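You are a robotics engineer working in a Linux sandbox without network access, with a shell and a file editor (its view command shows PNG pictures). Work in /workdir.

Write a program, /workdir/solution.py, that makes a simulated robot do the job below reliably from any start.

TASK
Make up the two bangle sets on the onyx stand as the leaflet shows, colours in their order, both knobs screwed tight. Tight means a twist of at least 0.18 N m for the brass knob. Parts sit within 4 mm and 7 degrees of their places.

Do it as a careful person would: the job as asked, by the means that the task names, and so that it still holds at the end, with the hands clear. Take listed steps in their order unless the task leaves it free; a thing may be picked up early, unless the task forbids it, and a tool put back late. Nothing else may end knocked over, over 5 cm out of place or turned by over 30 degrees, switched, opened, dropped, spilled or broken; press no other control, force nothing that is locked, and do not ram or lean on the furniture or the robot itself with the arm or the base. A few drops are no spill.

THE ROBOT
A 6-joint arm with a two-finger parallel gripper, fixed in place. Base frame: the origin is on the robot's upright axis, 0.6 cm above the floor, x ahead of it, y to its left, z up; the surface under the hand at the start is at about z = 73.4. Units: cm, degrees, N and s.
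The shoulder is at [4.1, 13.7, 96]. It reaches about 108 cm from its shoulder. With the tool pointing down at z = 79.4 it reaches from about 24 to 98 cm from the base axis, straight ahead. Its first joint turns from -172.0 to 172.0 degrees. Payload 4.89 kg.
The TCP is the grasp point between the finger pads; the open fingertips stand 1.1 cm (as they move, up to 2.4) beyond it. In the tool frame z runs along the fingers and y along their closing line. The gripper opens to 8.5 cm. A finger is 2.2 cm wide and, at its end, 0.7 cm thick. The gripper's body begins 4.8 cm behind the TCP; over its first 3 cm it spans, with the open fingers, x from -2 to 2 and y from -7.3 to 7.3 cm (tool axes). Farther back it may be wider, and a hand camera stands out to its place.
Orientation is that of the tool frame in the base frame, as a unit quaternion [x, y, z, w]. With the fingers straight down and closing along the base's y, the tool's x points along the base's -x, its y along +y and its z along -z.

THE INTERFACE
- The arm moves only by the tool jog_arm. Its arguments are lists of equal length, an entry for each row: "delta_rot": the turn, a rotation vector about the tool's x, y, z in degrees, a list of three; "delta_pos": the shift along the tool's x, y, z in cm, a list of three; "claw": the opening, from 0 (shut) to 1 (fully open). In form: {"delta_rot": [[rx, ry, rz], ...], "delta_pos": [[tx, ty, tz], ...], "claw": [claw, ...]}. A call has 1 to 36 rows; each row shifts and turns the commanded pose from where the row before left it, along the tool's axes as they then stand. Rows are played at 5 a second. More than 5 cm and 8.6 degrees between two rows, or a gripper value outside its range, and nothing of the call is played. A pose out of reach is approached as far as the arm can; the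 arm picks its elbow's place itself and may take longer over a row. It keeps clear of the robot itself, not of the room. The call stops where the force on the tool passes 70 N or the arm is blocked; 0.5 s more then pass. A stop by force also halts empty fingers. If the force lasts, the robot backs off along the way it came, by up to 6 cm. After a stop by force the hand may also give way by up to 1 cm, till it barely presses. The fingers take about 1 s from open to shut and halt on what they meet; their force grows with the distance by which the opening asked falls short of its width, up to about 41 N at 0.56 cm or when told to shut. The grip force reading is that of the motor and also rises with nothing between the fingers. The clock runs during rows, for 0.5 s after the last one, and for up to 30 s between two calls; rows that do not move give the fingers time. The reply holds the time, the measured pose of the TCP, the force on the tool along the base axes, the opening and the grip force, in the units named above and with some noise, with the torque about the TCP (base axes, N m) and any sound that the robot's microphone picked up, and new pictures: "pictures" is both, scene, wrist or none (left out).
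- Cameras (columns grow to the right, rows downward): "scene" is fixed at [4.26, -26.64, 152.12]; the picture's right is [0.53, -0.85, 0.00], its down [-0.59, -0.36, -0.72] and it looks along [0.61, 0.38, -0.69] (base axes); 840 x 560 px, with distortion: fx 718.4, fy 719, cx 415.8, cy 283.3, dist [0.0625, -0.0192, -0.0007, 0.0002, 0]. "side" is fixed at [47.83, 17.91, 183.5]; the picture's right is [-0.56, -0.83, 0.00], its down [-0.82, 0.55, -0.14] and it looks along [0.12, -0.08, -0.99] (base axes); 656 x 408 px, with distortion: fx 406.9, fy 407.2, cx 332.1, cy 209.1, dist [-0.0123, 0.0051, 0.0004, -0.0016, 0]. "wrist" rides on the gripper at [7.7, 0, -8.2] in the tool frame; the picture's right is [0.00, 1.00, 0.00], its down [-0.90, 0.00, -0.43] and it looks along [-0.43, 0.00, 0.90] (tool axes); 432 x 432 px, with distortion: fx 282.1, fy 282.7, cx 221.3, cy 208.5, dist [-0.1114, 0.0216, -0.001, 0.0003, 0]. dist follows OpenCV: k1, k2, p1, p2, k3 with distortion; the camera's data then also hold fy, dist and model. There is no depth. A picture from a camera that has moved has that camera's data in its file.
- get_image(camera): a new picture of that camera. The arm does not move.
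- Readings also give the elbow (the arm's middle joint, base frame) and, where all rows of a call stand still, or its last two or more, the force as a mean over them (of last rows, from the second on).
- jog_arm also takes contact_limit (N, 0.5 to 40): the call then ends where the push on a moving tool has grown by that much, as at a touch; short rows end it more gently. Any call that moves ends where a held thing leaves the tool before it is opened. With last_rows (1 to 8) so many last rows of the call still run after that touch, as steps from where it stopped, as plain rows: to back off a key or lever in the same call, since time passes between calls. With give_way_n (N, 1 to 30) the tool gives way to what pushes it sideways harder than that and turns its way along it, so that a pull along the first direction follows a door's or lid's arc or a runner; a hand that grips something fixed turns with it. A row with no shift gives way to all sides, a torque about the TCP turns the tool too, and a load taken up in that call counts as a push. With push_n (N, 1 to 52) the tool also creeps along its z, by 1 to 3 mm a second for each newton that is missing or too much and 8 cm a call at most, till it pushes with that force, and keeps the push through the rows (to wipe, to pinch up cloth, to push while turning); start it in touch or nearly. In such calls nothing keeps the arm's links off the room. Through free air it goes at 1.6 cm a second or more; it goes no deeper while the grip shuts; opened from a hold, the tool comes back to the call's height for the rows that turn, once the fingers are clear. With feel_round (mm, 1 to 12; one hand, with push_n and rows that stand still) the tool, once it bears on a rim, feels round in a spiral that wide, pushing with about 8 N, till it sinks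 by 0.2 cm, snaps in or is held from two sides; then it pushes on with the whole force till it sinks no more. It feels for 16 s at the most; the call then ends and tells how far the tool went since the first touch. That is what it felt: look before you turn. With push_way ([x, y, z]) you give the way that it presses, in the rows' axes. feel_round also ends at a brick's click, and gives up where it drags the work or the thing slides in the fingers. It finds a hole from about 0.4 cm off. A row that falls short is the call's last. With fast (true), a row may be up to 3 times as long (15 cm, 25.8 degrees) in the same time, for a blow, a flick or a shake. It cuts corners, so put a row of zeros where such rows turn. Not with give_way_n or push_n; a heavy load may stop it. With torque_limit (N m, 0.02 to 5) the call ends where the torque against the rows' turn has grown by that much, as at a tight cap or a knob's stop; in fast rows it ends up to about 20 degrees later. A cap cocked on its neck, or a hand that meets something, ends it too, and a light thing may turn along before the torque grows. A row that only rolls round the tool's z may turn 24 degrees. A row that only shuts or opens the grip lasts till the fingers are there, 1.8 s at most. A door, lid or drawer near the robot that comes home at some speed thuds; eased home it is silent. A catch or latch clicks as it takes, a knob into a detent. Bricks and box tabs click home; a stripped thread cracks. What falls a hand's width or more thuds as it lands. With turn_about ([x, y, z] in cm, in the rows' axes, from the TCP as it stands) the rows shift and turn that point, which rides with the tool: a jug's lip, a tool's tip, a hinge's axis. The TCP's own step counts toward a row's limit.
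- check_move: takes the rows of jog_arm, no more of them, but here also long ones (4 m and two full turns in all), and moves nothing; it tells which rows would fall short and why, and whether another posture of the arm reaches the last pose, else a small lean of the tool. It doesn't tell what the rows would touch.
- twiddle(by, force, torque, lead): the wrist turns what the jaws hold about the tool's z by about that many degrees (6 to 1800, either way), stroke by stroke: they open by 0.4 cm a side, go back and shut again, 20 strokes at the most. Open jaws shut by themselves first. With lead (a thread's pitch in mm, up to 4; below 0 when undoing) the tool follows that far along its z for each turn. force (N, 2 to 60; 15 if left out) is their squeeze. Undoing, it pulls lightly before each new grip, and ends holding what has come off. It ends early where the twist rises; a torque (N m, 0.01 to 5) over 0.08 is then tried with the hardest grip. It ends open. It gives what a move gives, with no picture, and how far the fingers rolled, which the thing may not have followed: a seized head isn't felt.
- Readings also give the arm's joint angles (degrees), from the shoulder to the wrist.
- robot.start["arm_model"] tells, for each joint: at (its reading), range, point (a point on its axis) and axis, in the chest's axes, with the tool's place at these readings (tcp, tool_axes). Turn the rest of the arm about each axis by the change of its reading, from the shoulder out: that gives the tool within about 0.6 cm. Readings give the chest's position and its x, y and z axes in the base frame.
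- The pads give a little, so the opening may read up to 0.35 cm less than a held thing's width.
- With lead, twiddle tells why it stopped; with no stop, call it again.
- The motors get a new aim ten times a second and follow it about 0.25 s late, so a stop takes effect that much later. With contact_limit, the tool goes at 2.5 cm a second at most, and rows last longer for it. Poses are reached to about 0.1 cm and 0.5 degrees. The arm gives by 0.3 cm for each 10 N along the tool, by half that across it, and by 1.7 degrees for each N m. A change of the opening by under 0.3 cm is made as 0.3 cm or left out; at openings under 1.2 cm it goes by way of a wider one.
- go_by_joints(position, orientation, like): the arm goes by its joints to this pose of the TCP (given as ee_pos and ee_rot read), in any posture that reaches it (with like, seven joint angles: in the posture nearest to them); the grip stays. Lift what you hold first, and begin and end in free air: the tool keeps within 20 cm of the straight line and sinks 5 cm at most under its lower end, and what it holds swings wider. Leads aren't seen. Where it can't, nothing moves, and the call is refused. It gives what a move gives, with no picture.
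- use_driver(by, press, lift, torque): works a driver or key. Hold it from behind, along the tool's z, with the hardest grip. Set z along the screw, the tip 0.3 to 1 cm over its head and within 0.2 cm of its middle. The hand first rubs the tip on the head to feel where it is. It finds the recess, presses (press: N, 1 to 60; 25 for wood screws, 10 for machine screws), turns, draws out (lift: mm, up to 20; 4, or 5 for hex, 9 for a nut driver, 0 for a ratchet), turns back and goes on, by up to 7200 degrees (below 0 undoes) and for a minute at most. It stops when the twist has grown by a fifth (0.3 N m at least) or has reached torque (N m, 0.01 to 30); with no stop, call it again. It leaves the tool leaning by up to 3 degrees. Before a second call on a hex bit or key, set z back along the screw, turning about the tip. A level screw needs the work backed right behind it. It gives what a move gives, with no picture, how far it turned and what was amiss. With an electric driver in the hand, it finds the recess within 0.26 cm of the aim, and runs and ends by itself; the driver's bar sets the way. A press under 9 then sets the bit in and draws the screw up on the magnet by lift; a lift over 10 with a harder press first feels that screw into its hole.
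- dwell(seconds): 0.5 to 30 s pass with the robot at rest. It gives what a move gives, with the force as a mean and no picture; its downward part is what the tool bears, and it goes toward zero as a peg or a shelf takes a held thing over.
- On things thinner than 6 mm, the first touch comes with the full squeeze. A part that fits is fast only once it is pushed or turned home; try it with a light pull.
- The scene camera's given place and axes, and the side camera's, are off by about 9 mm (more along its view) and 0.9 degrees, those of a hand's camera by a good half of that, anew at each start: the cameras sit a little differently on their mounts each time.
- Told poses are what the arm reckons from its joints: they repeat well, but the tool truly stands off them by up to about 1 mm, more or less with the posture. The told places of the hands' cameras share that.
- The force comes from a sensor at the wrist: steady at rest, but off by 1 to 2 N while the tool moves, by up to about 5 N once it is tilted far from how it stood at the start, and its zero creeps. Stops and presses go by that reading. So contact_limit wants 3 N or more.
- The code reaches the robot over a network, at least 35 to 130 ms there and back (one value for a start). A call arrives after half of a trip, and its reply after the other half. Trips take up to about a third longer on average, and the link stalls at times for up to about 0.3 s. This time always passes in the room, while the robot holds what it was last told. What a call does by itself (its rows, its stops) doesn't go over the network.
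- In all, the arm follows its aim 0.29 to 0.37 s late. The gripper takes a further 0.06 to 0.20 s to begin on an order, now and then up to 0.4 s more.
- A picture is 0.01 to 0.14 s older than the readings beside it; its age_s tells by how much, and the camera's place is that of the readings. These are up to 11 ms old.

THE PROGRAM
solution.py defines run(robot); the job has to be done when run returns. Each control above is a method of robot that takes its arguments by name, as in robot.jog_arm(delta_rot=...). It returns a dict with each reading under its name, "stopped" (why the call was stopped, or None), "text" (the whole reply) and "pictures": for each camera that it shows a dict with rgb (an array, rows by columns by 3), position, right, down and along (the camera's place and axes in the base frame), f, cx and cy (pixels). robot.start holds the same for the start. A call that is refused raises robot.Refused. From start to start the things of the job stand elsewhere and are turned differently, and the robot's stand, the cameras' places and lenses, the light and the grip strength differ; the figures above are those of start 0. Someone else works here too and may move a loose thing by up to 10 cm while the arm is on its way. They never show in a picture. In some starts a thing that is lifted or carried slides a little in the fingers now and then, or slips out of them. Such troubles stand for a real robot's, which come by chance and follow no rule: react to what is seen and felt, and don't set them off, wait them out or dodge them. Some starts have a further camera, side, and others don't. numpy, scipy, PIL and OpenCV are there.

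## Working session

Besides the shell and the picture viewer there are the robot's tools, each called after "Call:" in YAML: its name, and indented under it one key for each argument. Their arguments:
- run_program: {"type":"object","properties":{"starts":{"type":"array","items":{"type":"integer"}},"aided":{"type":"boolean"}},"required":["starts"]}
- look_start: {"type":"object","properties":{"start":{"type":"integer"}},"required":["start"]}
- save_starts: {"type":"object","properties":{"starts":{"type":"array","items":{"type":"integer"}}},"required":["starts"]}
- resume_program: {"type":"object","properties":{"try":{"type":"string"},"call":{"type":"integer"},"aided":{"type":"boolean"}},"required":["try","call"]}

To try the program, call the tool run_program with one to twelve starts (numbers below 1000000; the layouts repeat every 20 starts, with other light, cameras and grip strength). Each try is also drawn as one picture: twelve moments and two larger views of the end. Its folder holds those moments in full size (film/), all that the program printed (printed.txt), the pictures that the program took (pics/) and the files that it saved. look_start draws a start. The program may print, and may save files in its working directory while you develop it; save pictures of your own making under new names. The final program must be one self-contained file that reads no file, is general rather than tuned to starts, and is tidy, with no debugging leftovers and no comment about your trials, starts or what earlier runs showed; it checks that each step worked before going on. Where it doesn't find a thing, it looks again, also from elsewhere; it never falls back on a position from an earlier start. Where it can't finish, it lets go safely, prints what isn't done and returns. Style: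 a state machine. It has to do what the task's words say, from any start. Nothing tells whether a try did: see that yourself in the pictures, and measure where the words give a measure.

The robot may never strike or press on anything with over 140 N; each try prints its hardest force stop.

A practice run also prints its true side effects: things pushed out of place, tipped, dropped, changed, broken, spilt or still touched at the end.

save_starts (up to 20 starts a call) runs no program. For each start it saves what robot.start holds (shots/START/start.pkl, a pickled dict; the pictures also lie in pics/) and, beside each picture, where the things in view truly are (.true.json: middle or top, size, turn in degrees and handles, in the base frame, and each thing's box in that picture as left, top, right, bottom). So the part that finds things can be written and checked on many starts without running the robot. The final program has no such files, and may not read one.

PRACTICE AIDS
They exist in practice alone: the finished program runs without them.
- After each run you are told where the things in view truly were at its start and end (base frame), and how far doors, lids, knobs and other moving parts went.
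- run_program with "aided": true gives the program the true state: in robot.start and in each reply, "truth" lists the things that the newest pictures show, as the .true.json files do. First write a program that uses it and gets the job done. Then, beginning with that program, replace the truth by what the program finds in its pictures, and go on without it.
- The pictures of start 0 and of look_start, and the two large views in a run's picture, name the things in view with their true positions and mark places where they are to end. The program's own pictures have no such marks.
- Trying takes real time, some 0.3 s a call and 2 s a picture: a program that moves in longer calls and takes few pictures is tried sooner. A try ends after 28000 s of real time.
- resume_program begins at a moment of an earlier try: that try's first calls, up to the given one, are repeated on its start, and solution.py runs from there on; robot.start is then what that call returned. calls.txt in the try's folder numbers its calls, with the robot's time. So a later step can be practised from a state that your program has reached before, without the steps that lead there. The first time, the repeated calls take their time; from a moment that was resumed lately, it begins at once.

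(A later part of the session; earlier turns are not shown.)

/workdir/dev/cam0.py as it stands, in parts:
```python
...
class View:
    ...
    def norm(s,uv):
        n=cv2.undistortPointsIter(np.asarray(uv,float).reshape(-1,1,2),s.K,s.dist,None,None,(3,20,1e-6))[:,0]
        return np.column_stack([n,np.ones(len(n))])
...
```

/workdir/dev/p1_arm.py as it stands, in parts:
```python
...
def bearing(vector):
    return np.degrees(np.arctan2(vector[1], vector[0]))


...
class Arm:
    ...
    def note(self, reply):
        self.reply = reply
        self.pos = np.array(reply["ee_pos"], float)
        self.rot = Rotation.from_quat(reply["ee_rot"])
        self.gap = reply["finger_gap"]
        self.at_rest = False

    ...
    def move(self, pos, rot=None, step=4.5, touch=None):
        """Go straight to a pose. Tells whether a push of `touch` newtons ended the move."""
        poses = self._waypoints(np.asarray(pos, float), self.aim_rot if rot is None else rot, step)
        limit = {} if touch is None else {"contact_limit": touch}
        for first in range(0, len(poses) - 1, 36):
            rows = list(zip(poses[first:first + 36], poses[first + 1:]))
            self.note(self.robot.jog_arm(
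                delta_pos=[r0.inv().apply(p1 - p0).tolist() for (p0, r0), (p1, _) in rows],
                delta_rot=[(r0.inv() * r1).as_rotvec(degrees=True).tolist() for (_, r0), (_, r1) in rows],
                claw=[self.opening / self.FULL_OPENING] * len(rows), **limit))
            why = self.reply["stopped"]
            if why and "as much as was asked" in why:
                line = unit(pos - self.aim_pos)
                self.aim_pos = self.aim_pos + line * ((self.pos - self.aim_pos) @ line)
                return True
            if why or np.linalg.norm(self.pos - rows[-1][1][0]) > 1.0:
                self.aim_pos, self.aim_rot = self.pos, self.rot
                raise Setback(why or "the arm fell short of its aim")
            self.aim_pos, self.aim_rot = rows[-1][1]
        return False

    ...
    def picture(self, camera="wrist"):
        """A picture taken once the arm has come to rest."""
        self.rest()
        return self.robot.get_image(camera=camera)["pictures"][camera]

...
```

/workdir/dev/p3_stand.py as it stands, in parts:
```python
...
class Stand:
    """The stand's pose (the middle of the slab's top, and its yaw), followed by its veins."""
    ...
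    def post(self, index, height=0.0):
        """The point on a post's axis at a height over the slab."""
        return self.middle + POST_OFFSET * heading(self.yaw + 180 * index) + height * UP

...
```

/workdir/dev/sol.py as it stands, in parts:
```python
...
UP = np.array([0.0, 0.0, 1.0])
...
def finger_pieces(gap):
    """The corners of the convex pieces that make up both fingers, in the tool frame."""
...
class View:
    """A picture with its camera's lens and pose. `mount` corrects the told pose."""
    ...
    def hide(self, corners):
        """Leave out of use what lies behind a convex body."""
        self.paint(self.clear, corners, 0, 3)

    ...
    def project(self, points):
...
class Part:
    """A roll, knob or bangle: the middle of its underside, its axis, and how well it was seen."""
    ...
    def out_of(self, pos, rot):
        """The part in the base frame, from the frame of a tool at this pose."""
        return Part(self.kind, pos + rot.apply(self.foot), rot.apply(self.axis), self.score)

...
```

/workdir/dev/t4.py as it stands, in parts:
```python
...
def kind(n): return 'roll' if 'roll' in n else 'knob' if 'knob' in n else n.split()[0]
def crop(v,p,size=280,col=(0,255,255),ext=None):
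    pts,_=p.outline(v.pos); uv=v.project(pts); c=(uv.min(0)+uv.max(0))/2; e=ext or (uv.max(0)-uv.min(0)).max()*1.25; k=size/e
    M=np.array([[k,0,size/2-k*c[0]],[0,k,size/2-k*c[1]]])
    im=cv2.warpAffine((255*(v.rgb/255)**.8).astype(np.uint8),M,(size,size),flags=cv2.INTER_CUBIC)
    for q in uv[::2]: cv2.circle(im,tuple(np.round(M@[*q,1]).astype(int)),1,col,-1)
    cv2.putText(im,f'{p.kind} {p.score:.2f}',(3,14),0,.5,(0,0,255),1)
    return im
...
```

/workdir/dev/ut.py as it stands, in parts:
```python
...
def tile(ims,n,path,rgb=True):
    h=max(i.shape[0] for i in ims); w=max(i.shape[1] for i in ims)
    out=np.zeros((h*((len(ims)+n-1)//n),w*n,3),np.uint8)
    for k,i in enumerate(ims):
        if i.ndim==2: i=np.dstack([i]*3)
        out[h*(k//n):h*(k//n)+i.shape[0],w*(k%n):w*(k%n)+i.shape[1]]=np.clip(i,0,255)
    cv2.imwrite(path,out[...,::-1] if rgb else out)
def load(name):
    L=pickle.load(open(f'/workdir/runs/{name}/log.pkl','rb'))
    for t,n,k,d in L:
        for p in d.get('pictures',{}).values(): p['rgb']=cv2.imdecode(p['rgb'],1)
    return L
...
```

View /workdir/runs/009_start0/film.png

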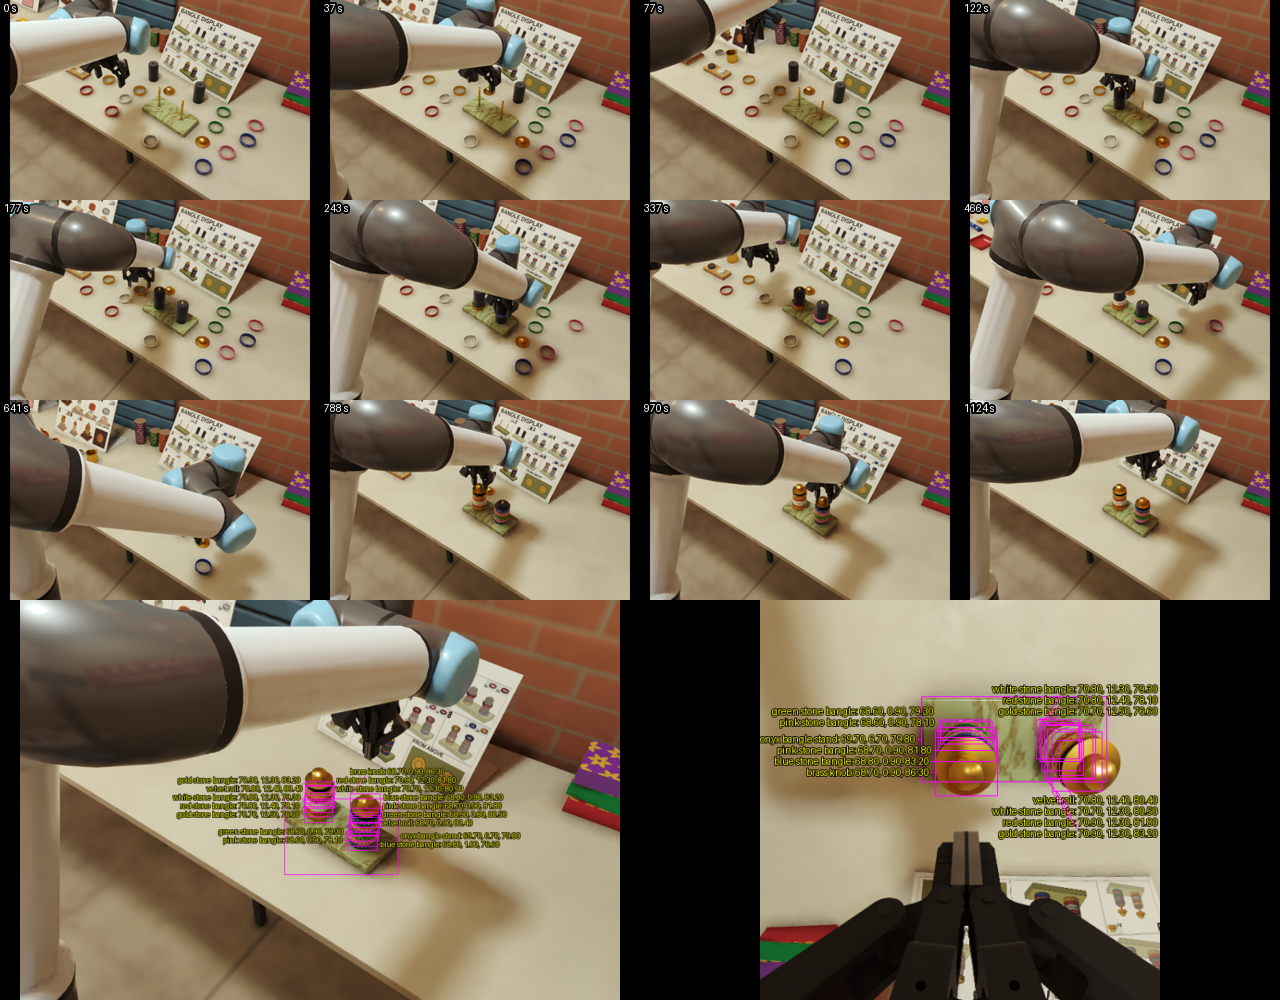

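Call:
run_program:
  starts: [1,3,6,7]
  aided: true

```text
start 1: the program ran to its end; ended at 1156 s after 750 calls; force stops 0; side effects: bs knob1 is still touched; picture: runs/010_start1/film.png
truly, at the start (base frame, cm): onyx bangle stand middle [64.4, -34.1, 81.3], turned -131.0 degrees; velvet roll middle [83.4, -20.2, 79.5], turned 129.0 degrees; gold stone bangle middle [85.1, -9.4, 75.7], turned 154.0 degrees; red stone bangle middle [71.8, -16.4, 75.6], turned 20.0 degrees; white stone bangle middle [102.1, -37.6, 75.5], turned 73.0 degrees; white stone bangle middle [101.6, -22.2, 75.5], turned -163.0 degrees; red stone bangle middle [80.1, -0.6, 75.6], turned 21.0 degrees; gold stone bangle middle [86.5, -33.6, 75.7], turned -37.0 degrees; velvet roll middle [54.0, -49.5, 79.5], turned 51.0 degrees; blue stone bangle middle [36.2, -60.2, 75.7], turned -50.0 degrees; pink stone bangle middle [65.7, -58.9, 75.6], turned -54.0 degrees; green stone bangle middle [25.3, -51.1, 75.5], turned -131.0 degrees; green stone bangle middle [45.1, -34.6, 75.5], turned 108.0 degrees; pink stone bangle middle [55.4, -70.6, 75.6], turned -48.0 degrees; blue stone bangle middle [46.2, -56.3, 75.7], turned -130.0 degrees; brass knob middle [76.1, -41.4, 76.2], turned 126.0 degrees
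truly, at the end (base frame, cm): onyx bangle stand middle [64.4, -34.1, 81.3], turned -131.0 degrees; velvet roll middle [60.6, -38.5, 81.9], turned 83.0 degrees; gold stone bangle middle [68.2, -29.6, 84.7], turned 99.0 degrees; red stone bangle middle [68.3, -29.8, 83.2], turned -11.0 degrees; white stone bangle middle [68.2, -29.7, 82.0], turned 76.0 degrees; white stone bangle middle [68.2, -29.9, 80.8], turned -144.0 degrees; red stone bangle middle [68.2, -29.8, 79.6], turned -53.0 degrees; gold stone bangle middle [68.1, -29.6, 78.1], turned -32.0 degrees; velvet roll middle [68.2, -29.8, 81.9], turned 68.0 degrees; blue stone bangle middle [60.6, -38.5, 78.1], turned 11.0 degrees; pink stone bangle middle [60.7, -38.5, 79.6], turned -40.0 degrees; green stone bangle middle [60.7, -38.6, 80.8], turned -59.0 degrees; green stone bangle middle [60.5, -38.5, 82.0], turned -41.0 degrees; pink stone bangle middle [60.7, -38.6, 83.2], turned -40.0 degrees; blue stone bangle middle [60.7, -38.6, 84.7], turned -92.0 degrees; brass knob middle [68.2, -29.7, 88.5], turned 104.0 degrees
APPROACH: the blue bangle is not where it was seen
PICK: there is no knob under the hand
SCREW: the knob does not tighten
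FIT: the arm fell short of its aim
RECOVER: the arm fell short of its aim
SET_DOWN: stopped in row 7: the held thing left the tool; the commanded pose is now the measured one
FIT: the arm fell short of its aim
RECOVER: the arm fell short of its aim
FIT: the arm fell short of its aim
RECOVER: the arm fell short of its aim
FIT: stopped in row 6: the held thing left the tool; the commanded pose is now the measured one
FIT: the arm fell short of its aim
RECOVER: the arm fell short of its aim
Not done: knob at 9.2 cm on the left post
Not done: knob at 9.2 cm on the right post

start 3: the program ran to its end; ended at 956 s after 650 calls; force stops 0; side effects: none; picture: runs/010_start3/film.png
truly, at the start (base frame, cm): onyx bangle stand middle [43.9, -54.4, 80.4], turned -151.0 degrees; velvet roll middle [56.7, -44.3, 78.6], turned 17.0 degrees; gold stone bangle middle [85.4, -61.9, 74.8], turned -65.0 degrees; red stone bangle middle [42.3, -40.5, 74.6], turned -171.0 degrees; white stone bangle middle [76.2, -35.9, 74.6], turned 120.0 degrees; white stone bangle middle [49.8, -33.6, 74.6], turned -45.0 degrees; red stone bangle middle [62.5, -29.1, 74.6], turned -111.0 degrees; gold stone bangle middle [55.9, -63.4, 74.8], turned 175.0 degrees; velvet roll middle [27.2, -93.3, 78.6], turned -12.0 degrees; blue stone bangle middle [17.5, -52.2, 74.8], turned 129.0 degrees; pink stone bangle middle [46.9, -68.3, 74.6], turned 50.0 degrees; green stone bangle middle [27.5, -47.4, 74.6], turned 23.0 degrees; green stone bangle middle [27.0, -57.0, 74.6], turned 29.0 degrees; pink stone bangle middle [25.6, -68.2, 74.6], turned -57.0 degrees; blue stone bangle middle [19.2, -60.7, 74.8], turned -58.0 degrees; brass knob middle [65.9, -61.6, 75.3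], turned -78.0 degrees
truly, at the end (base frame, cm): onyx bangle stand middle [43.9, -54.4, 80.4], turned -151.0 degrees; velvet roll middle [49.0, -51.6, 81.0], turned 24.0 degrees; gold stone bangle middle [71.0, -46.8, 74.8], turned -70.0 degrees; red stone bangle middle [49.1, -51.6, 82.3], turned -50.0 degrees; white stone bangle middle [49.0, -51.5, 79.9], turned 37.0 degrees; white stone bangle middle [49.1, -51.5, 81.1], turned 155.0 degrees; red stone bangle middle [49.1, -51.6, 78.6], turned 108.0 degrees; gold stone bangle middle [49.0, -51.6, 77.2], turned -136.0 degrees; velvet roll middle [38.9, -57.2, 81.0], turned -29.0 degrees; blue stone bangle middle [17.5, -52.2, 74.8], turned 129.0 degrees; pink stone bangle middle [38.9, -57.3, 82.3], turned 118.0 degrees; green stone bangle middle [38.9, -57.3, 81.1], turned 163.0 degrees; green stone bangle middle [38.8, -57.3, 79.9], turned -24.0 degrees; pink stone bangle middle [38.8, -57.3, 78.6], turned -138.0 degrees; blue stone bangle middle [38.9, -57.3, 77.2], turned -164.0 degrees; brass knob middle [65.9, -61.6, 75.3], turned -78.0 degrees
APPROACH: the roll is not where it was seen
PICK: there is no gold bangle under the hand
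PICK: there is no gold bangle under the hand
PICK: there is no gold bangle under the hand
PICK: there is no gold bangle under the hand
PICK: there is no gold bangle under the hand
PICK: there is no gold bangle under the hand
PICK: there is no gold bangle under the hand
PICK: there is no gold bangle under the hand
PICK: there is no gold bangle under the hand
PICK: there is no gold bangle under the hand
PICK: there is no gold bangle under the hand
PICK: there is no gold bangle under the hand
PICK: there is no gold bangle under the hand
Not done: gold bangle at 6.6 cm on the left post
Not done: blue bangle at 6.6 cm on the right post
Not done: knob at 9.2 cm on the left post
Not done: knob at 9.2 cm on the right post

start 6: the program ran to its end; ended at 1203 s after 562 calls; force stops 0; side effects: none; picture: runs/010_start6/film.png
truly, at the start (base frame, cm): onyx bangle stand middle [57.0, -47.5, 80.4], turned -59.0 degrees; velvet roll middle [76.8, -42.5, 78.6], turned 107.0 degrees; gold stone bangle middle [71.1, -3.6, 74.8], turned -145.0 degrees; red stone bangle middle [77.8, -9.2, 74.7], turned -145.0 degrees; white stone bangle middle [72.0, -28.7, 74.6], turned -101.0 degrees; white stone bangle middle [85.3, -35.8, 74.6], turned -121.0 degrees; red stone bangle middle [86.1, -21.4, 74.7], turned -148.0 degrees; gold stone bangle middle [62.7, -18.8, 74.8], turned -129.0 degrees; velvet roll middle [39.9, -53.4, 78.6], turned -131.0 degrees; blue stone bangle middle [18.8, -59.3, 74.8], turned 29.0 degrees; pink stone bangle middle [44.1, -72.6, 74.7], turned 82.0 degrees; green stone bangle middle [51.8, -20.9, 74.6], turned 9.0 degrees; green stone bangle middle [31.6, -68.5, 74.6], turned -174.0 degrees; pink stone bangle middle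 [40.4, -35.6, 74.7], turned -41.0 degrees; blue stone bangle middle [32.7, -42.5, 74.8], turned -155.0 degrees; brass knob middle [62.0, -33.1, 75.4], turned 51.0 degrees
truly, at the end (base frame, cm): onyx bangle stand middle [57.0, -47.4, 80.4], turned -59.0 degrees; velvet roll middle [59.9, -52.4, 81.0], turned -152.0 degrees; gold stone bangle middle [54.1, -42.4, 83.8], turned 109.0 degrees; red stone bangle middle [54.2, -42.4, 78.7], turned -151.0 degrees; white stone bangle middle [54.1, -42.4, 79.9], turned -38.0 degrees; white stone bangle middle [54.2, -42.5, 81.1], turned -57.0 degrees; red stone bangle middle [54.2, -42.4, 82.4], turned 147.0 degrees; gold stone bangle middle [54.2, -42.5, 77.2], turned 173.0 degrees; velvet roll middle [54.1, -42.4, 81.0], turned -31.0 degrees; blue stone bangle middle [60.0, -52.4, 83.8], turned -150.0 degrees; pink stone bangle middle [60.0, -52.5, 82.4], turned -176.0 degrees; green stone bangle middle [60.0, -52.4, 81.1], turned 64.0 degrees; green stone bangle middle [59.9, -52.4, 79.9], turned -64.0 degrees; pink stone bangle middle [60.0, -52.4, 78.7], turned 158.0 degrees; blue stone bangle middle [60.0, -52.4, 77.2], turned 56.0 degrees; brass knob middle [54.1, -42.4, 86.9], turned 96.0 degrees
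APPROACH: the blue bangle is not where it was seen
APPROACH: the blue bangle is not where it was seen
FIT: stopped in row 4: the held thing left the tool; the commanded pose is now the measured one

start 7: the program ran to its end; ended at 1133 s after 554 calls; force stops 0; side effects: none; picture: runs/010_start7/film.png
truly, at the start (base frame, cm): onyx bangle stand middle [50.5, -49.8, 80.2], turned -83.0 degrees; velvet roll middle [72.4, -15.9, 78.4], turned 151.0 degrees; gold stone bangle middle [60.1, -9.7, 74.6], turned -77.0 degrees; red stone bangle middle [46.2, -25.0, 74.4], turned 16.0 degrees; white stone bangle middle [80.3, -36.0, 74.4], turned 171.0 degrees; white stone bangle middle [36.5, -33.9, 74.4], turned 23.0 degrees; red stone bangle middle [51.3, -18.1, 74.4], turned 135.0 degrees; gold stone bangle middle [59.7, -27.3, 74.6], turned 57.0 degrees; velvet roll middle [31.0, -78.2, 78.4], turned -178.0 degrees; blue stone bangle middle [11.6, -62.1, 74.6], turned 143.0 degrees; pink stone bangle middle [38.1, -63.9, 74.4], turned 173.0 degrees; green stone bangle middle [17.5, -51.7, 74.4], turned -82.0 degrees; green stone bangle middle [31.8, -42.2, 74.4], turned -138.0 degrees; pink stone bangle middle [26.6, -66.2, 74.4], turned 40.0 degrees; blue stone bangle middle [28.3, -55.4, 74.6], turned 37.0 degrees; brass knob middle [70.3, -39.4, 75.1], turned 159.0 degrees
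truly, at the end (base frame, cm): onyx bangle stand middle [50.5, -49.8, 80.2], turned -83.0 degrees; velvet roll middle [51.2, -55.6, 80.8], turned 109.0 degrees; gold stone bangle middle [49.7, -44.1, 83.6], turned 164.0 degrees; red stone bangle middle [49.8, -44.2, 78.4], turned 85.0 degrees; white stone bangle middle [49.7, -44.2, 80.9], turned -147.0 degrees; white stone bangle middle [49.6, -44.1, 79.7], turned -99.0 degrees; red stone bangle middle [49.9, -44.1, 82.1], turned 75.0 degrees; gold stone bangle middle [49.7, -44.2, 77.0], turned 118.0 degrees; velvet roll middle [49.7, -44.1, 80.8], turned -43.0 degrees; blue stone bangle middle [51.2, -55.7, 83.6], turned 38.0 degrees; pink stone bangle middle [51.1, -55.6, 82.1], turned -91.0 degrees; green stone bangle middle [51.3, -55.6, 80.9], turned -57.0 degrees; green stone bangle middle [51.1, -55.5, 79.7], turned 80.0 degrees; pink stone bangle middle [51.1, -55.5, 78.4], turned 132.0 degrees; blue stone bangle middle [51.1, -55.7, 77.0], turned 94.0 degrees; brass knob middle [49.7, -44.1, 86.7], turned -163.0 degrees
PICK: there is no knob under the hand
```

```bash
cd /workdir/dev && cat > an.py <<'EOF'
from t4 import *
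import glob,os
from numpy import array, float32
def notes(n): return pickle.load(open(f'../runs/{n}/notes.pkl','rb'))[0]
def view_at(L,i,mount):
    last=[d for t,n,k,d in L[:i+1] if 'ee_pos' in d][-1]; d=L[i][3]
    v=View(d['pictures']['wrist'],mount); v.tag=L[i][0]; v.truth=d.get('truth'); v.i=i
    v.hp=np.array(last['ee_pos']); v.hr=Rotation.from_quat(last['ee_rot']); v.gap=last['finger_gap']
    for c in finger_pieces(v.gap): v.hide(v.hp+v.hr.apply(c))
    return v
def views_of(L,N): return [view_at(L,i,N['mount']) for i in range(N['n0'],N['n1']) if L[i][1]=='get_image' and 'wrist' in L[i][3]['pictures']]
def calls(L,a,b):
    for i in range(a,min(b,len(L))):
        t,n,k,d=L[i]
        if 'ee_pos' not in d: print(i,t,n); continue
        r=Rotation.from_quat(d['ee_rot']); bk=-r.apply(UP)
        print(i,t,n[:5],len(k.get('claw',[])),k.get('contact_limit',''),d['time_s'],np.array(d['ee_pos']),'y%.0f l%.1f'%(bearing(-r.apply([1,0,0])),np.degrees(np.arccos(min(1,bk[2])))),'g',d['finger_gap'],np.round(d['force']).astype(int),d.get('fingers rolled',''),(d['stopped'] or '')[:50],d.get('heard',''))
def label(v,s=None):
    im=v.rgb.astype(np.uint8).copy(); cv2.putText(im,s or f'{v.i} {v.tag}',(3,16),0,.6,(0,0,255),2); return im
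def moves(L):
    prev=None
    for i,(t,n,k,d) in enumerate(L):
        if 'truth' not in d or not d.get('pictures'): continue
        cur=[(x['name'],tuple(x['centre']),x.get('tilt')) for x in d['truth']]
        if prev is None: prev=cur; continue
        for c in cur:
            if min([np.linalg.norm(np.subtract(c[1],p[1])) for p in prev if p[0]==c[0]]+[9])>.35:
                prev.append(c)
                if not t.startswith(('fit','check')): print('  moved',i,t,c)
EOF
python - <<'EOF'
from an import *
for n in ['009_start0','010_start1','010_start3','010_start6','010_start7']:
    L=load(n); print(n); moves(L)
    if n[-1] in '1':
        for N in notes(n):
            if int(N['tag'].split()[1])>=14: print(N['tag'],N['n0'],N['dbg'][:150],N['dbg2'][:60])
EOF
```

```text
009_start0
010_start1
  moved 265 approach 6 ('white stone bangle', (61.5, -59.9, 75.5), 0)
  moved 343 approach 8 ('white stone bangle', (57.0, -53.7, 75.5), 0)
  moved 572 recover 14 ('brass knob', (68.2, -29.7, 88.5), 0)
approach 14 508 None None
pick 14 511 (Part(kind='knob', foot=array([ 71.89, -49.02,  74.91]), axis=array([0., 0., 1.]), score=np.float64(0.0)), None) "Setback('there is no knob under the hand')"
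recover 14 516 None None
approach 14 520 None None
pick 14 523 (Part(kind='knob', foot=array([ 76.2 , -41.25,  74.91]), axis=array([0., 0., 1.]), score=np.float64(0.9577464788732394)), 'knob') (Part(kind='knob', foot=array([0.02, 0.  , 3.1 ]), axis=arra
fit 14 535 Part(kind='knob', foot=array([ 0.2 , -0.  ,  3.17]), axis=array([-0.16,  0.  , -0.99]), score=np.float64(0.68)) None
screw 14 552 None "Setback('the knob does not tighten')"
recover 14 568 None None
approach 14 573 None None
pick 14 576 (Part(kind='knob', foot=array([ 64.62, -54.44,  74.91]), axis=array([0., 0., 1.]), score=np.float64(0.9859154929577465)), 'knob') (Part(kind='knob', foot=array([0.02, 0.  , 3.08]), axis=arra
fit 14 588 Part(kind='knob', foot=array([0.18, 0.  , 3.15]), axis=array([-0.17, -0.  , -0.99]), score=np.float64(0.75)) "Setback('the arm fell short of its aim')"
recover 14 600 None "Setback('the arm fell short of its aim')"
recover 14 602 None None
set_down 14 606 None "Setback('stopped in row 7: the held thing left the tool; th
recover 14 607 None None
approach 14 612 None None
pick 14 615 (Part(kind='knob', foot=array([ 79.45, -14.97,  74.91]), axis=array([0., 0., 1.]), score=np.float64(0.9861111111111112)), 'knob') (Part(kind='knob', foot=array([0.03, 0.  , 3.07]), axis=arra
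fit 14 626 Part(kind='knob', foot=array([ 0.14, -0.  ,  3.1 ]), axis=array([-0.18,  0.  , -0.98]), score=np.float64(0.7321428571428571)) None
set_down 14 630 None None
approach 14 635 None None
pick 14 639 (Part(kind='knob', foot=array([ 80.86, -11.52,  74.91]), axis=array([0., 0., 1.]), score=np.float64(1.0)), 'knob') (Part(kind='knob', foot=array([-0.02,  0.  ,  3.04]), axis=a
fit 14 649 Part(kind='knob', foot=array([-0.09,  0.  ,  3.14]), axis=array([-0.01, -0.  , -1.  ]), score=np.float64(0.8478260869565217)) "Setback('the arm fell short of its aim')"
recover 14 657 None "Setback('the arm fell short of its aim')"
recover 14 659 None None
set_down 14 663 None None
approach 14 668 None None
pick 14 672 (Part(kind='knob', foot=array([ 77.95, -10.13,  74.91]), axis=array([0., 0., 1.]), score=np.float64(0.9577464788732394)), 'knob') (Part(kind='knob', foot=array([0.07, 0.  , 3.  ]), axis=arra
fit 14 681 Part(kind='knob', foot=array([ 0.11, -0.  ,  3.16]), axis=array([-0.14,  0.  , -0.99]), score=np.float64(0.875)) "Setback('the arm fell short of its aim')"
recover 14 694 None "Setback('the arm fell short of its aim')"
recover 14 696 None None
set_down 14 700 None None
approach 14 705 None None
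pick 14 709 (Part(kind='knob', foot=array([79.27, -9.83, 74.91]), axis=array([0., 0., 1.]), score=np.float64(0.9577464788732394)), 'knob') (Part(kind='knob', foot=array([0.04, 0.  , 3.01]), axis=arra
fit 14 718 None "Setback('stopped in row 6: the held thing left the tool; th
recover 14 719 None None
approach 14 725 None None
pick 14 728 (Part(kind='knob', foot=array([ 79.08, -10.03,  74.91]), axis=array([0., 0., 1.]), score=np.float64(1.0)), 'knob') (Part(kind='knob', foot=array([0.06, 0.  , 3.12]), axis=arra
fit 14 737 Part(kind='knob', foot=array([0.19, 0.  , 3.16]), axis=array([-0.17, -0.  , -0.99]), score=np.float64(0.7407407407407407)) "Setback('the arm fell short of its aim')"
recover 14 748 None "Setback('the arm fell short of its aim')"
withdraw 14 750 None None
010_start3
  moved 162 approach 1 ('velvet roll', (67.9, -48.4, 78.6), 0)
  moved 216 approach 2 ('gold stone bangle', (71.0, -46.8, 74.8), 0)
010_start6
010_start7
```

```bash
cd /workdir/dev && python - <<'EOF'
from an import *
n='010_start1'; L=load(n); NS=notes(n)
calls(L,536,560); calls(L,565,568)
ims=[]
for N in NS:
    if N['n0'] in (508,511,523,535,568,649,719):
        ims+=[label(v) for v in views_of(L,N)]
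n='010_start3'; L=load(n); NS=notes(n)
for N in [N for N in NS if 'Setback' in N['dbg2']][:2]:
    print(N['tag'],N['dbg']); ims+=[label(v) for v in views_of(L,N)]
tile(ims,5,'../v/a.png')
EOF
```

```text
536 fit 14 jog_a 8  813.8 [ 68.13 -29.58  94.06] y-40 l0.5 g 2.96 [-1  0 -1]   
537 fit 14 dwell 0  814.9 [ 68.13 -29.61  94.06] y-40 l0.6 g 2.96 [ 0  0 -1]   
538 fit 14 get_image
539 fit 14 jog_a 2  816.2 [ 68.15 -29.59  94.1 ] y-40 l9.5 g 2.96 [-1  1 -1]   
540 fit 14 jog_a 1  817.1 [ 67.91 -29.42  94.07] y-40 l9.4 g 2.96 [-1  0 -1]   
541 fit 14 jog_a 6 4.0 819.0 [ 67.91 -29.43  91.45] y-40 l9.4 g 2.96 [-1  0 -1]   
542 fit 14 jog_a 7 4.0 820.9 [ 67.94 -29.46  90.68] y-40 l9.3 g 2.96 [-1  1 -1]  stopped in row 6: the force on the tool changed by 
543 fit 14 jog_a 1  821.8 [ 67.92 -29.44  91.4 ] y-40 l9.4 g 2.96 [-1  0 -2]   
544 fit 14 jog_a 1  822.7 [ 68.08 -29.37  91.33] y-40 l9.4 g 2.96 [-1  0 -1]   
545 fit 14 jog_a 7 4.0 824.5 [ 68.03 -29.38  90.74] y-40 l9.3 g 2.96 [-2  1 -1]  stopped in row 6: the force on the tool changed by 
546 fit 14 jog_a 1  825.4 [ 68.12 -29.42  91.43] y-40 l9.4 g 2.96 [-1  0 -2]   
547 fit 14 jog_a 1  826.3 [ 67.97 -29.22  91.4 ] y-40 l9.4 g 2.96 [ 0  0 -1]   
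548 fit 14 jog_a 7 4.0 828.2 [ 67.99 -29.26  90.71] y-40 l9.4 g 2.96 [-1  0 -1]  stopped in row 6: the force on the tool changed by 
549 fit 14 jog_a 1  829.0 [ 67.98 -29.26  91.35] y-40 l9.4 g 2.96 [-1  0 -2]   
550 fit 14 jog_a 1  829.9 [ 67.9  -29.24  91.41] y-40 l9.4 g 2.96 [ 0  0 -2]   
551 fit 14 jog_a 7 4.0 831.9 [ 67.86 -29.29  90.57] y-40 l9.4 g 2.96 [0 0 0]  stopped in row 7: the force on the tool changed by 
552 screw 14 twidd 0  875.2 [ 67.62 -29.34  92.13] y-54 l9.9 g 0.0 [-1  0  0] 431.0 the grip shut on nothing 
553 screw 14 jog_a 4  876.7 [ 67.59 -29.31  92.18] y-40 l0.2 g 0.0 [-1  1  2]   
554 screw 14 twidd 0  878.9 [ 67.59 -29.32  92.18] y-40 l0.2 g 0.0 [-1  0  0] 0.0 the jaws are shut, and hold nothing 
555 screw 14 jog_a 1  879.8 [ 67.57 -29.33  92.21] y-40 l0.3 g 0.0 [-1  0  1]   
556 screw 14 twidd 0  881.9 [ 67.57 -29.32  92.21] y-40 l0.3 g 0.0 [-1  0  0] 0.0 the jaws are shut, and hold nothing 
557 screw 14 jog_a 1  882.8 [ 67.56 -29.31  92.22] y-40 l0.2 g 0.0 [-1  0  0]   
558 screw 14 twidd 0  885.0 [ 67.57 -29.32  92.21] y-40 l0.2 g 0.0 [-1  0  0] 0.0 the jaws are shut, and hold nothing 
559 screw 14 jog_a 1  885.9 [ 67.57 -29.33  92.21] y-40 l0.3 g 0.0 [-1  0  1]   
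565 screw 14 jog_a 1  895.1 [ 67.57 -29.33  92.21] y-40 l0.3 g 0.0 [-1  0  0]   
566 screw 14 twidd 0  897.3 [ 67.57 -29.32  92.22] y-40 l0.3 g 0.0 [-1  0  0] 0.0 the jaws are shut, and hold nothing 
567 screw 14 jog_a 1  898.2 [ 67.57 -29.32  92.22] y-40 l0.3 g 0.0 [-1  0  0]   
approach 1 None
pick 2 (Part(kind='gold', foot=array([ 70.82, -46.84,  73.93]), axis=array([0., 0., 1.]), score=np.float64(0.796875)), None)
```

View /workdir/v/a.png

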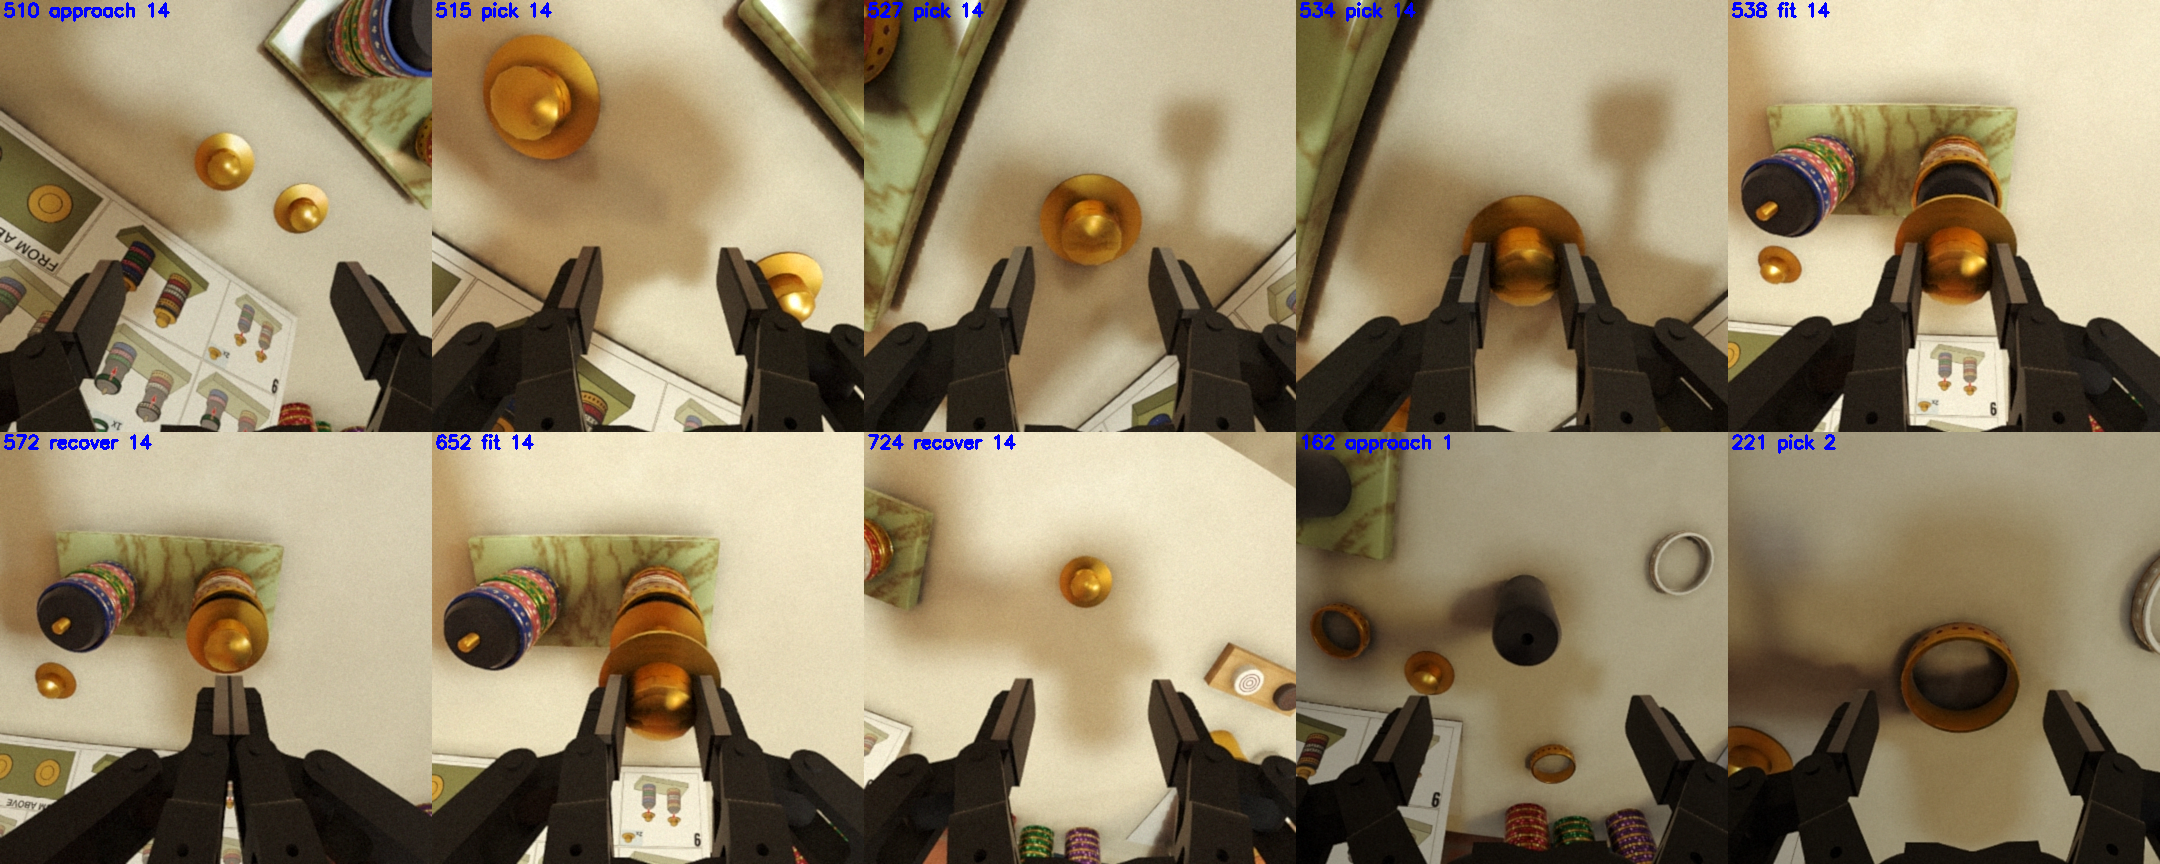

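```bash
cd /workdir/dev && cat >> an.py <<'EOF'
def true_part(v,p):
    c=[x for x in v.truth if kind(x['name'])==p.kind]
    if not c: return None
    x=min(c,key=lambda x:np.linalg.norm(x['centre']-p.middle))
    return x if np.linalg.norm(x['centre']-p.middle)<3 else None
def inhand(names):
    for n in names:
        L=load(n); NS=notes(n)
        for a,b in zip(NS,NS[1:]):
            if a['tag'].startswith('pick') and b['tag'].startswith('fit') and views_of(L,b):
                yield n,L,a,b,Part(**a['held']),views_of(L,a)[-1],views_of(L,b)[0]
def runs(*pre): return [os.path.basename(p) for q in pre for p in sorted(glob.glob(f'../runs/{q}*'))]
EOF
python - <<'EOF'
from an import *
E={}
for n,L,a,b,h,v0,v1 in inhand(runs('009','010')):
    x=true_part(v1,h.out_of(v1.hp,v1.hr)); seen=eval(b['dbg']); ref=eval(a['dbg2'])[1]
    probes=sum(1 for t,nn,k,d in L[b['n0']:b['n1']] if d.get('stopped'))
    e=v1.hr.inv().apply(x['centre']-v1.hp)-h.middle if x else np.full(3,np.nan)
    E.setdefault(h.kind,[]).append([*e,x['tilt'] if x else np.nan,(ref.foot-h.foot)[0],*(seen.foot-h.foot)[::2],np.degrees(seen.axis[0]),probes])
    if x and (abs(e).max()>.2 or x['tilt']>1) or probes>(h.kind=='knob'): print(n,b['tag'],h.kind,e,x and x['tilt'],probes)
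for k in E: print(k,len(E[k]),np.nanmean(E[k],0),np.nanstd(E[k],0))
L=load('010_start1'); calls(L,591,608); calls(L,717,720)
L=load('010_start6'); i=[i for i,l in enumerate(L) if 'left the tool' in (l[3].get('stopped') or '')][0]; calls(L,i-3,i+2)
EOF
```

```text
009_start0 fit 11 pink [ 0.01  0.01 -0.54] 0 0
010_start1 fit 13 blue [-0.05 -0.12 -0.27] 0 0
010_start1 fit 14 knob [ 0.03 -0.14 -0.04] 1 4
010_start1 fit 14 knob [nan nan nan] None 2
010_start1 fit 14 knob [nan nan nan] None 2
010_start1 fit 14 knob [nan nan nan] None 2
010_start1 fit 14 knob [nan nan nan] None 2
010_start3 fit 6 white [-0.35  0.11 -0.  ] 0 0
010_start7 fit 0 roll [ 0.09 -0.01 -0.  ] 1 1
roll 10 [-0.02  0.01 -0.03  0.1  -0.02  0.   -0.09  0.86  0.1 ] [0.07 0.07 0.03 0.3  0.03 0.04 0.04 0.53 0.3 ]
gold 9 [-0.01 -0.03 -0.02  0.11  0.   -0.07  0.11  2.29  0.  ] [0.07 0.08 0.04 0.31 0.03 0.09 0.12 2.07 0.  ]
blue 9 [-0.03  0.   -0.04  0.    0.02 -0.1   0.09  2.04  0.  ] [0.07 0.06 0.09 0.   0.03 0.04 0.09 0.39 0.  ]
red 10 [-0.07  0.   -0.02  0.2   0.01 -0.08  0.06  1.15  0.  ] [0.05 0.07 0.04 0.4  0.02 0.06 0.09 0.96 0.  ]
pink 10 [-0.04 -0.01 -0.06  0.   -0.   -0.05  0.01  0.92  0.  ] [0.05 0.08 0.16 0.   0.01 0.03 0.14 0.38 0.  ]
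white 10 [-0.07  0.   -0.01  0.    0.   -0.1   0.07  0.8   0.  ] [0.11 0.08 0.03 0.   0.01 0.1  0.1  0.38 0.  ]
green 10 [-0.07 -0.   -0.02  0.    0.   -0.12  0.14  2.23  0.  ] [0.06 0.07 0.03 0.   0.02 0.08 0.07 1.77 0.  ]
knob 12 [ 0.01 -0.01 -0.02  0.25  0.02  0.04  0.09 -4.01  1.5 ] [0.04 0.08 0.03 0.43 0.03 0.09 0.04 4.64 0.96]
591 fit 14 get_image
592 fit 14 jog_a 2  929.9 [ 68.26 -29.6   94.17] y-41 l10.0 g 2.96 [-1  0 -1]   
593 fit 14 jog_a 1  930.8 [ 67.88 -29.4   94.12] y-41 l9.8 g 2.96 [ 0  0 -1]   
594 fit 14 jog_a 6 4.0 932.4 [ 67.92 -29.44  92.86] y-41 l9.8 g 2.96 [-1  0  0]  stopped in row 5: the force on the tool changed by 
595 fit 14 jog_a 1  933.3 [ 67.83 -29.29  92.84] y-41 l9.8 g 2.96 [-1  0  0]   
596 fit 14 jog_a 1  934.1 [ 67.96 -29.33  92.88] y-41 l9.8 g 2.96 [ 0  0 -2]   
597 fit 14 jog_a 1  935.0 [ 67.95 -29.34  92.86] y-41 l9.8 g 2.96 [ 0  1 -1]   
598 fit 14 jog_a 15 4.0 936.3 [ 67.86 -29.31  92.85] y-41 l9.8 g 2.96 [0 1 0]  stopped in row 3: the force on the tool changed by 
599 fit 14 jog_a 1  937.2 [ 67.99 -29.39  92.58] y-41 l10.5 g 2.96 [ 0  1 24]   
600 recover 14 dwell 0  938.3 [ 67.99 -29.39  92.58] y-41 l10.6 g 2.96 [ 0  1 24]   
601 recover 14 jog_a 1  939.2 [ 67.85 -29.37  93.27] y-41 l9.8 g 2.96 [ 0  0 -2]   
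602 recover 14 dwell 0  940.3 [ 67.86 -29.37  93.28] y-41 l9.8 g 2.96 [-1  0 -2]   
603 recover 14 jog_a 1  941.2 [ 67.85 -29.35  94.51] y-41 l9.8 g 2.96 [-1  1 -2]   
604 recover 14 jog_a 3  942.5 [ 67.93 -29.32  96.89] y-37 l0.1 g 2.96 [-1  0 -1]   
605 recover 14 dwell 0  943.6 [ 67.93 -29.33  96.9 ] y-37 l0.1 g 2.96 [-1  0 -1]   
606 set_down 14 jog_a 7  946.3 [ 79.03 -12.68  94.03] y-40 l9.6 g 0.0 [0 0 0]  stopped in row 7: the held thing left the tool; th thud
607 recover 14 dwell 0  947.4 [ 79.02 -12.71  94.04] y-40 l9.6 g 0.0 [-1  0  0]   
717 pick 14 get_image
718 fit 14 jog_a 6  1116.6 [79.29 -9.82 91.61] y-18 l0.1 g 0.0 [0 0 0]  stopped in row 6: the held thing left the tool; th 
719 recover 14 dwell 0  1117.7 [79.29 -9.83 91.63] y-18 l0.2 g 0.0 [0 0 0]   
476 pick 14 jog_a 1  768.8 [ 47.91 -57.36  77.05] y-65 l0.2 g 2.99 [0 0 0]   
477 pick 14 dwell 0  770.0 [ 47.91 -57.37  77.05] y-65 l0.2 g 2.99 [0 0 0]   
478 pick 14 get_image
479 fit 14 jog_a 6  771.5 [ 47.97 -57.32  87.35] y-65 l0.2 g 0.0 [0 0 0]  stopped in row 4: the held thing left the tool; th 
480 recover 14 dwell 0  772.6 [ 47.98 -57.33  87.4 ] y-65 l0.2 g 0.0 [-1  0  0]   
```

```bash
cd /workdir/dev && python - <<'EOF'
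from an import *
ims=[]
for n in ['009_start0','010_start3','010_start6']:
    L=load(n)
    for N in notes(n):
        if N['tag'].startswith('check'):
            k=int(N['tag'].split()[1])
            if k in (1,2,3,6,7,11,13,14):
                v=views_of(L,N)[0]; S=Stand(*N['stand']); c=v.project(S.post(k%2,5)).astype(int)
                ims.append(cv2.resize(v.rgb[max(c[1]-90,0):c[1]+110,c[0]-60:c[0]+60],None,fx=1.7,fy=1.7,interpolation=cv2.INTER_CUBIC))
tile(ims,8,'../v/a.png')
ims=[]
for n,L,a,b,h,v0,v1 in inhand(runs('009','010_start6')):
    if h.kind in('knob','roll') and a['tag'][-1] in '04':
        vv=views_of(L,a)[0]
        ims+=[crop(vv,h.out_of(v0.hp,v0.hr),300),crop(v0,h.out_of(v0.hp,v0.hr),300),crop(v1,h.out_of(v1.hp,v1.hr),300)]
tile(ims,6,'../v/b.png')
EOF
```

```text
(no output)
```

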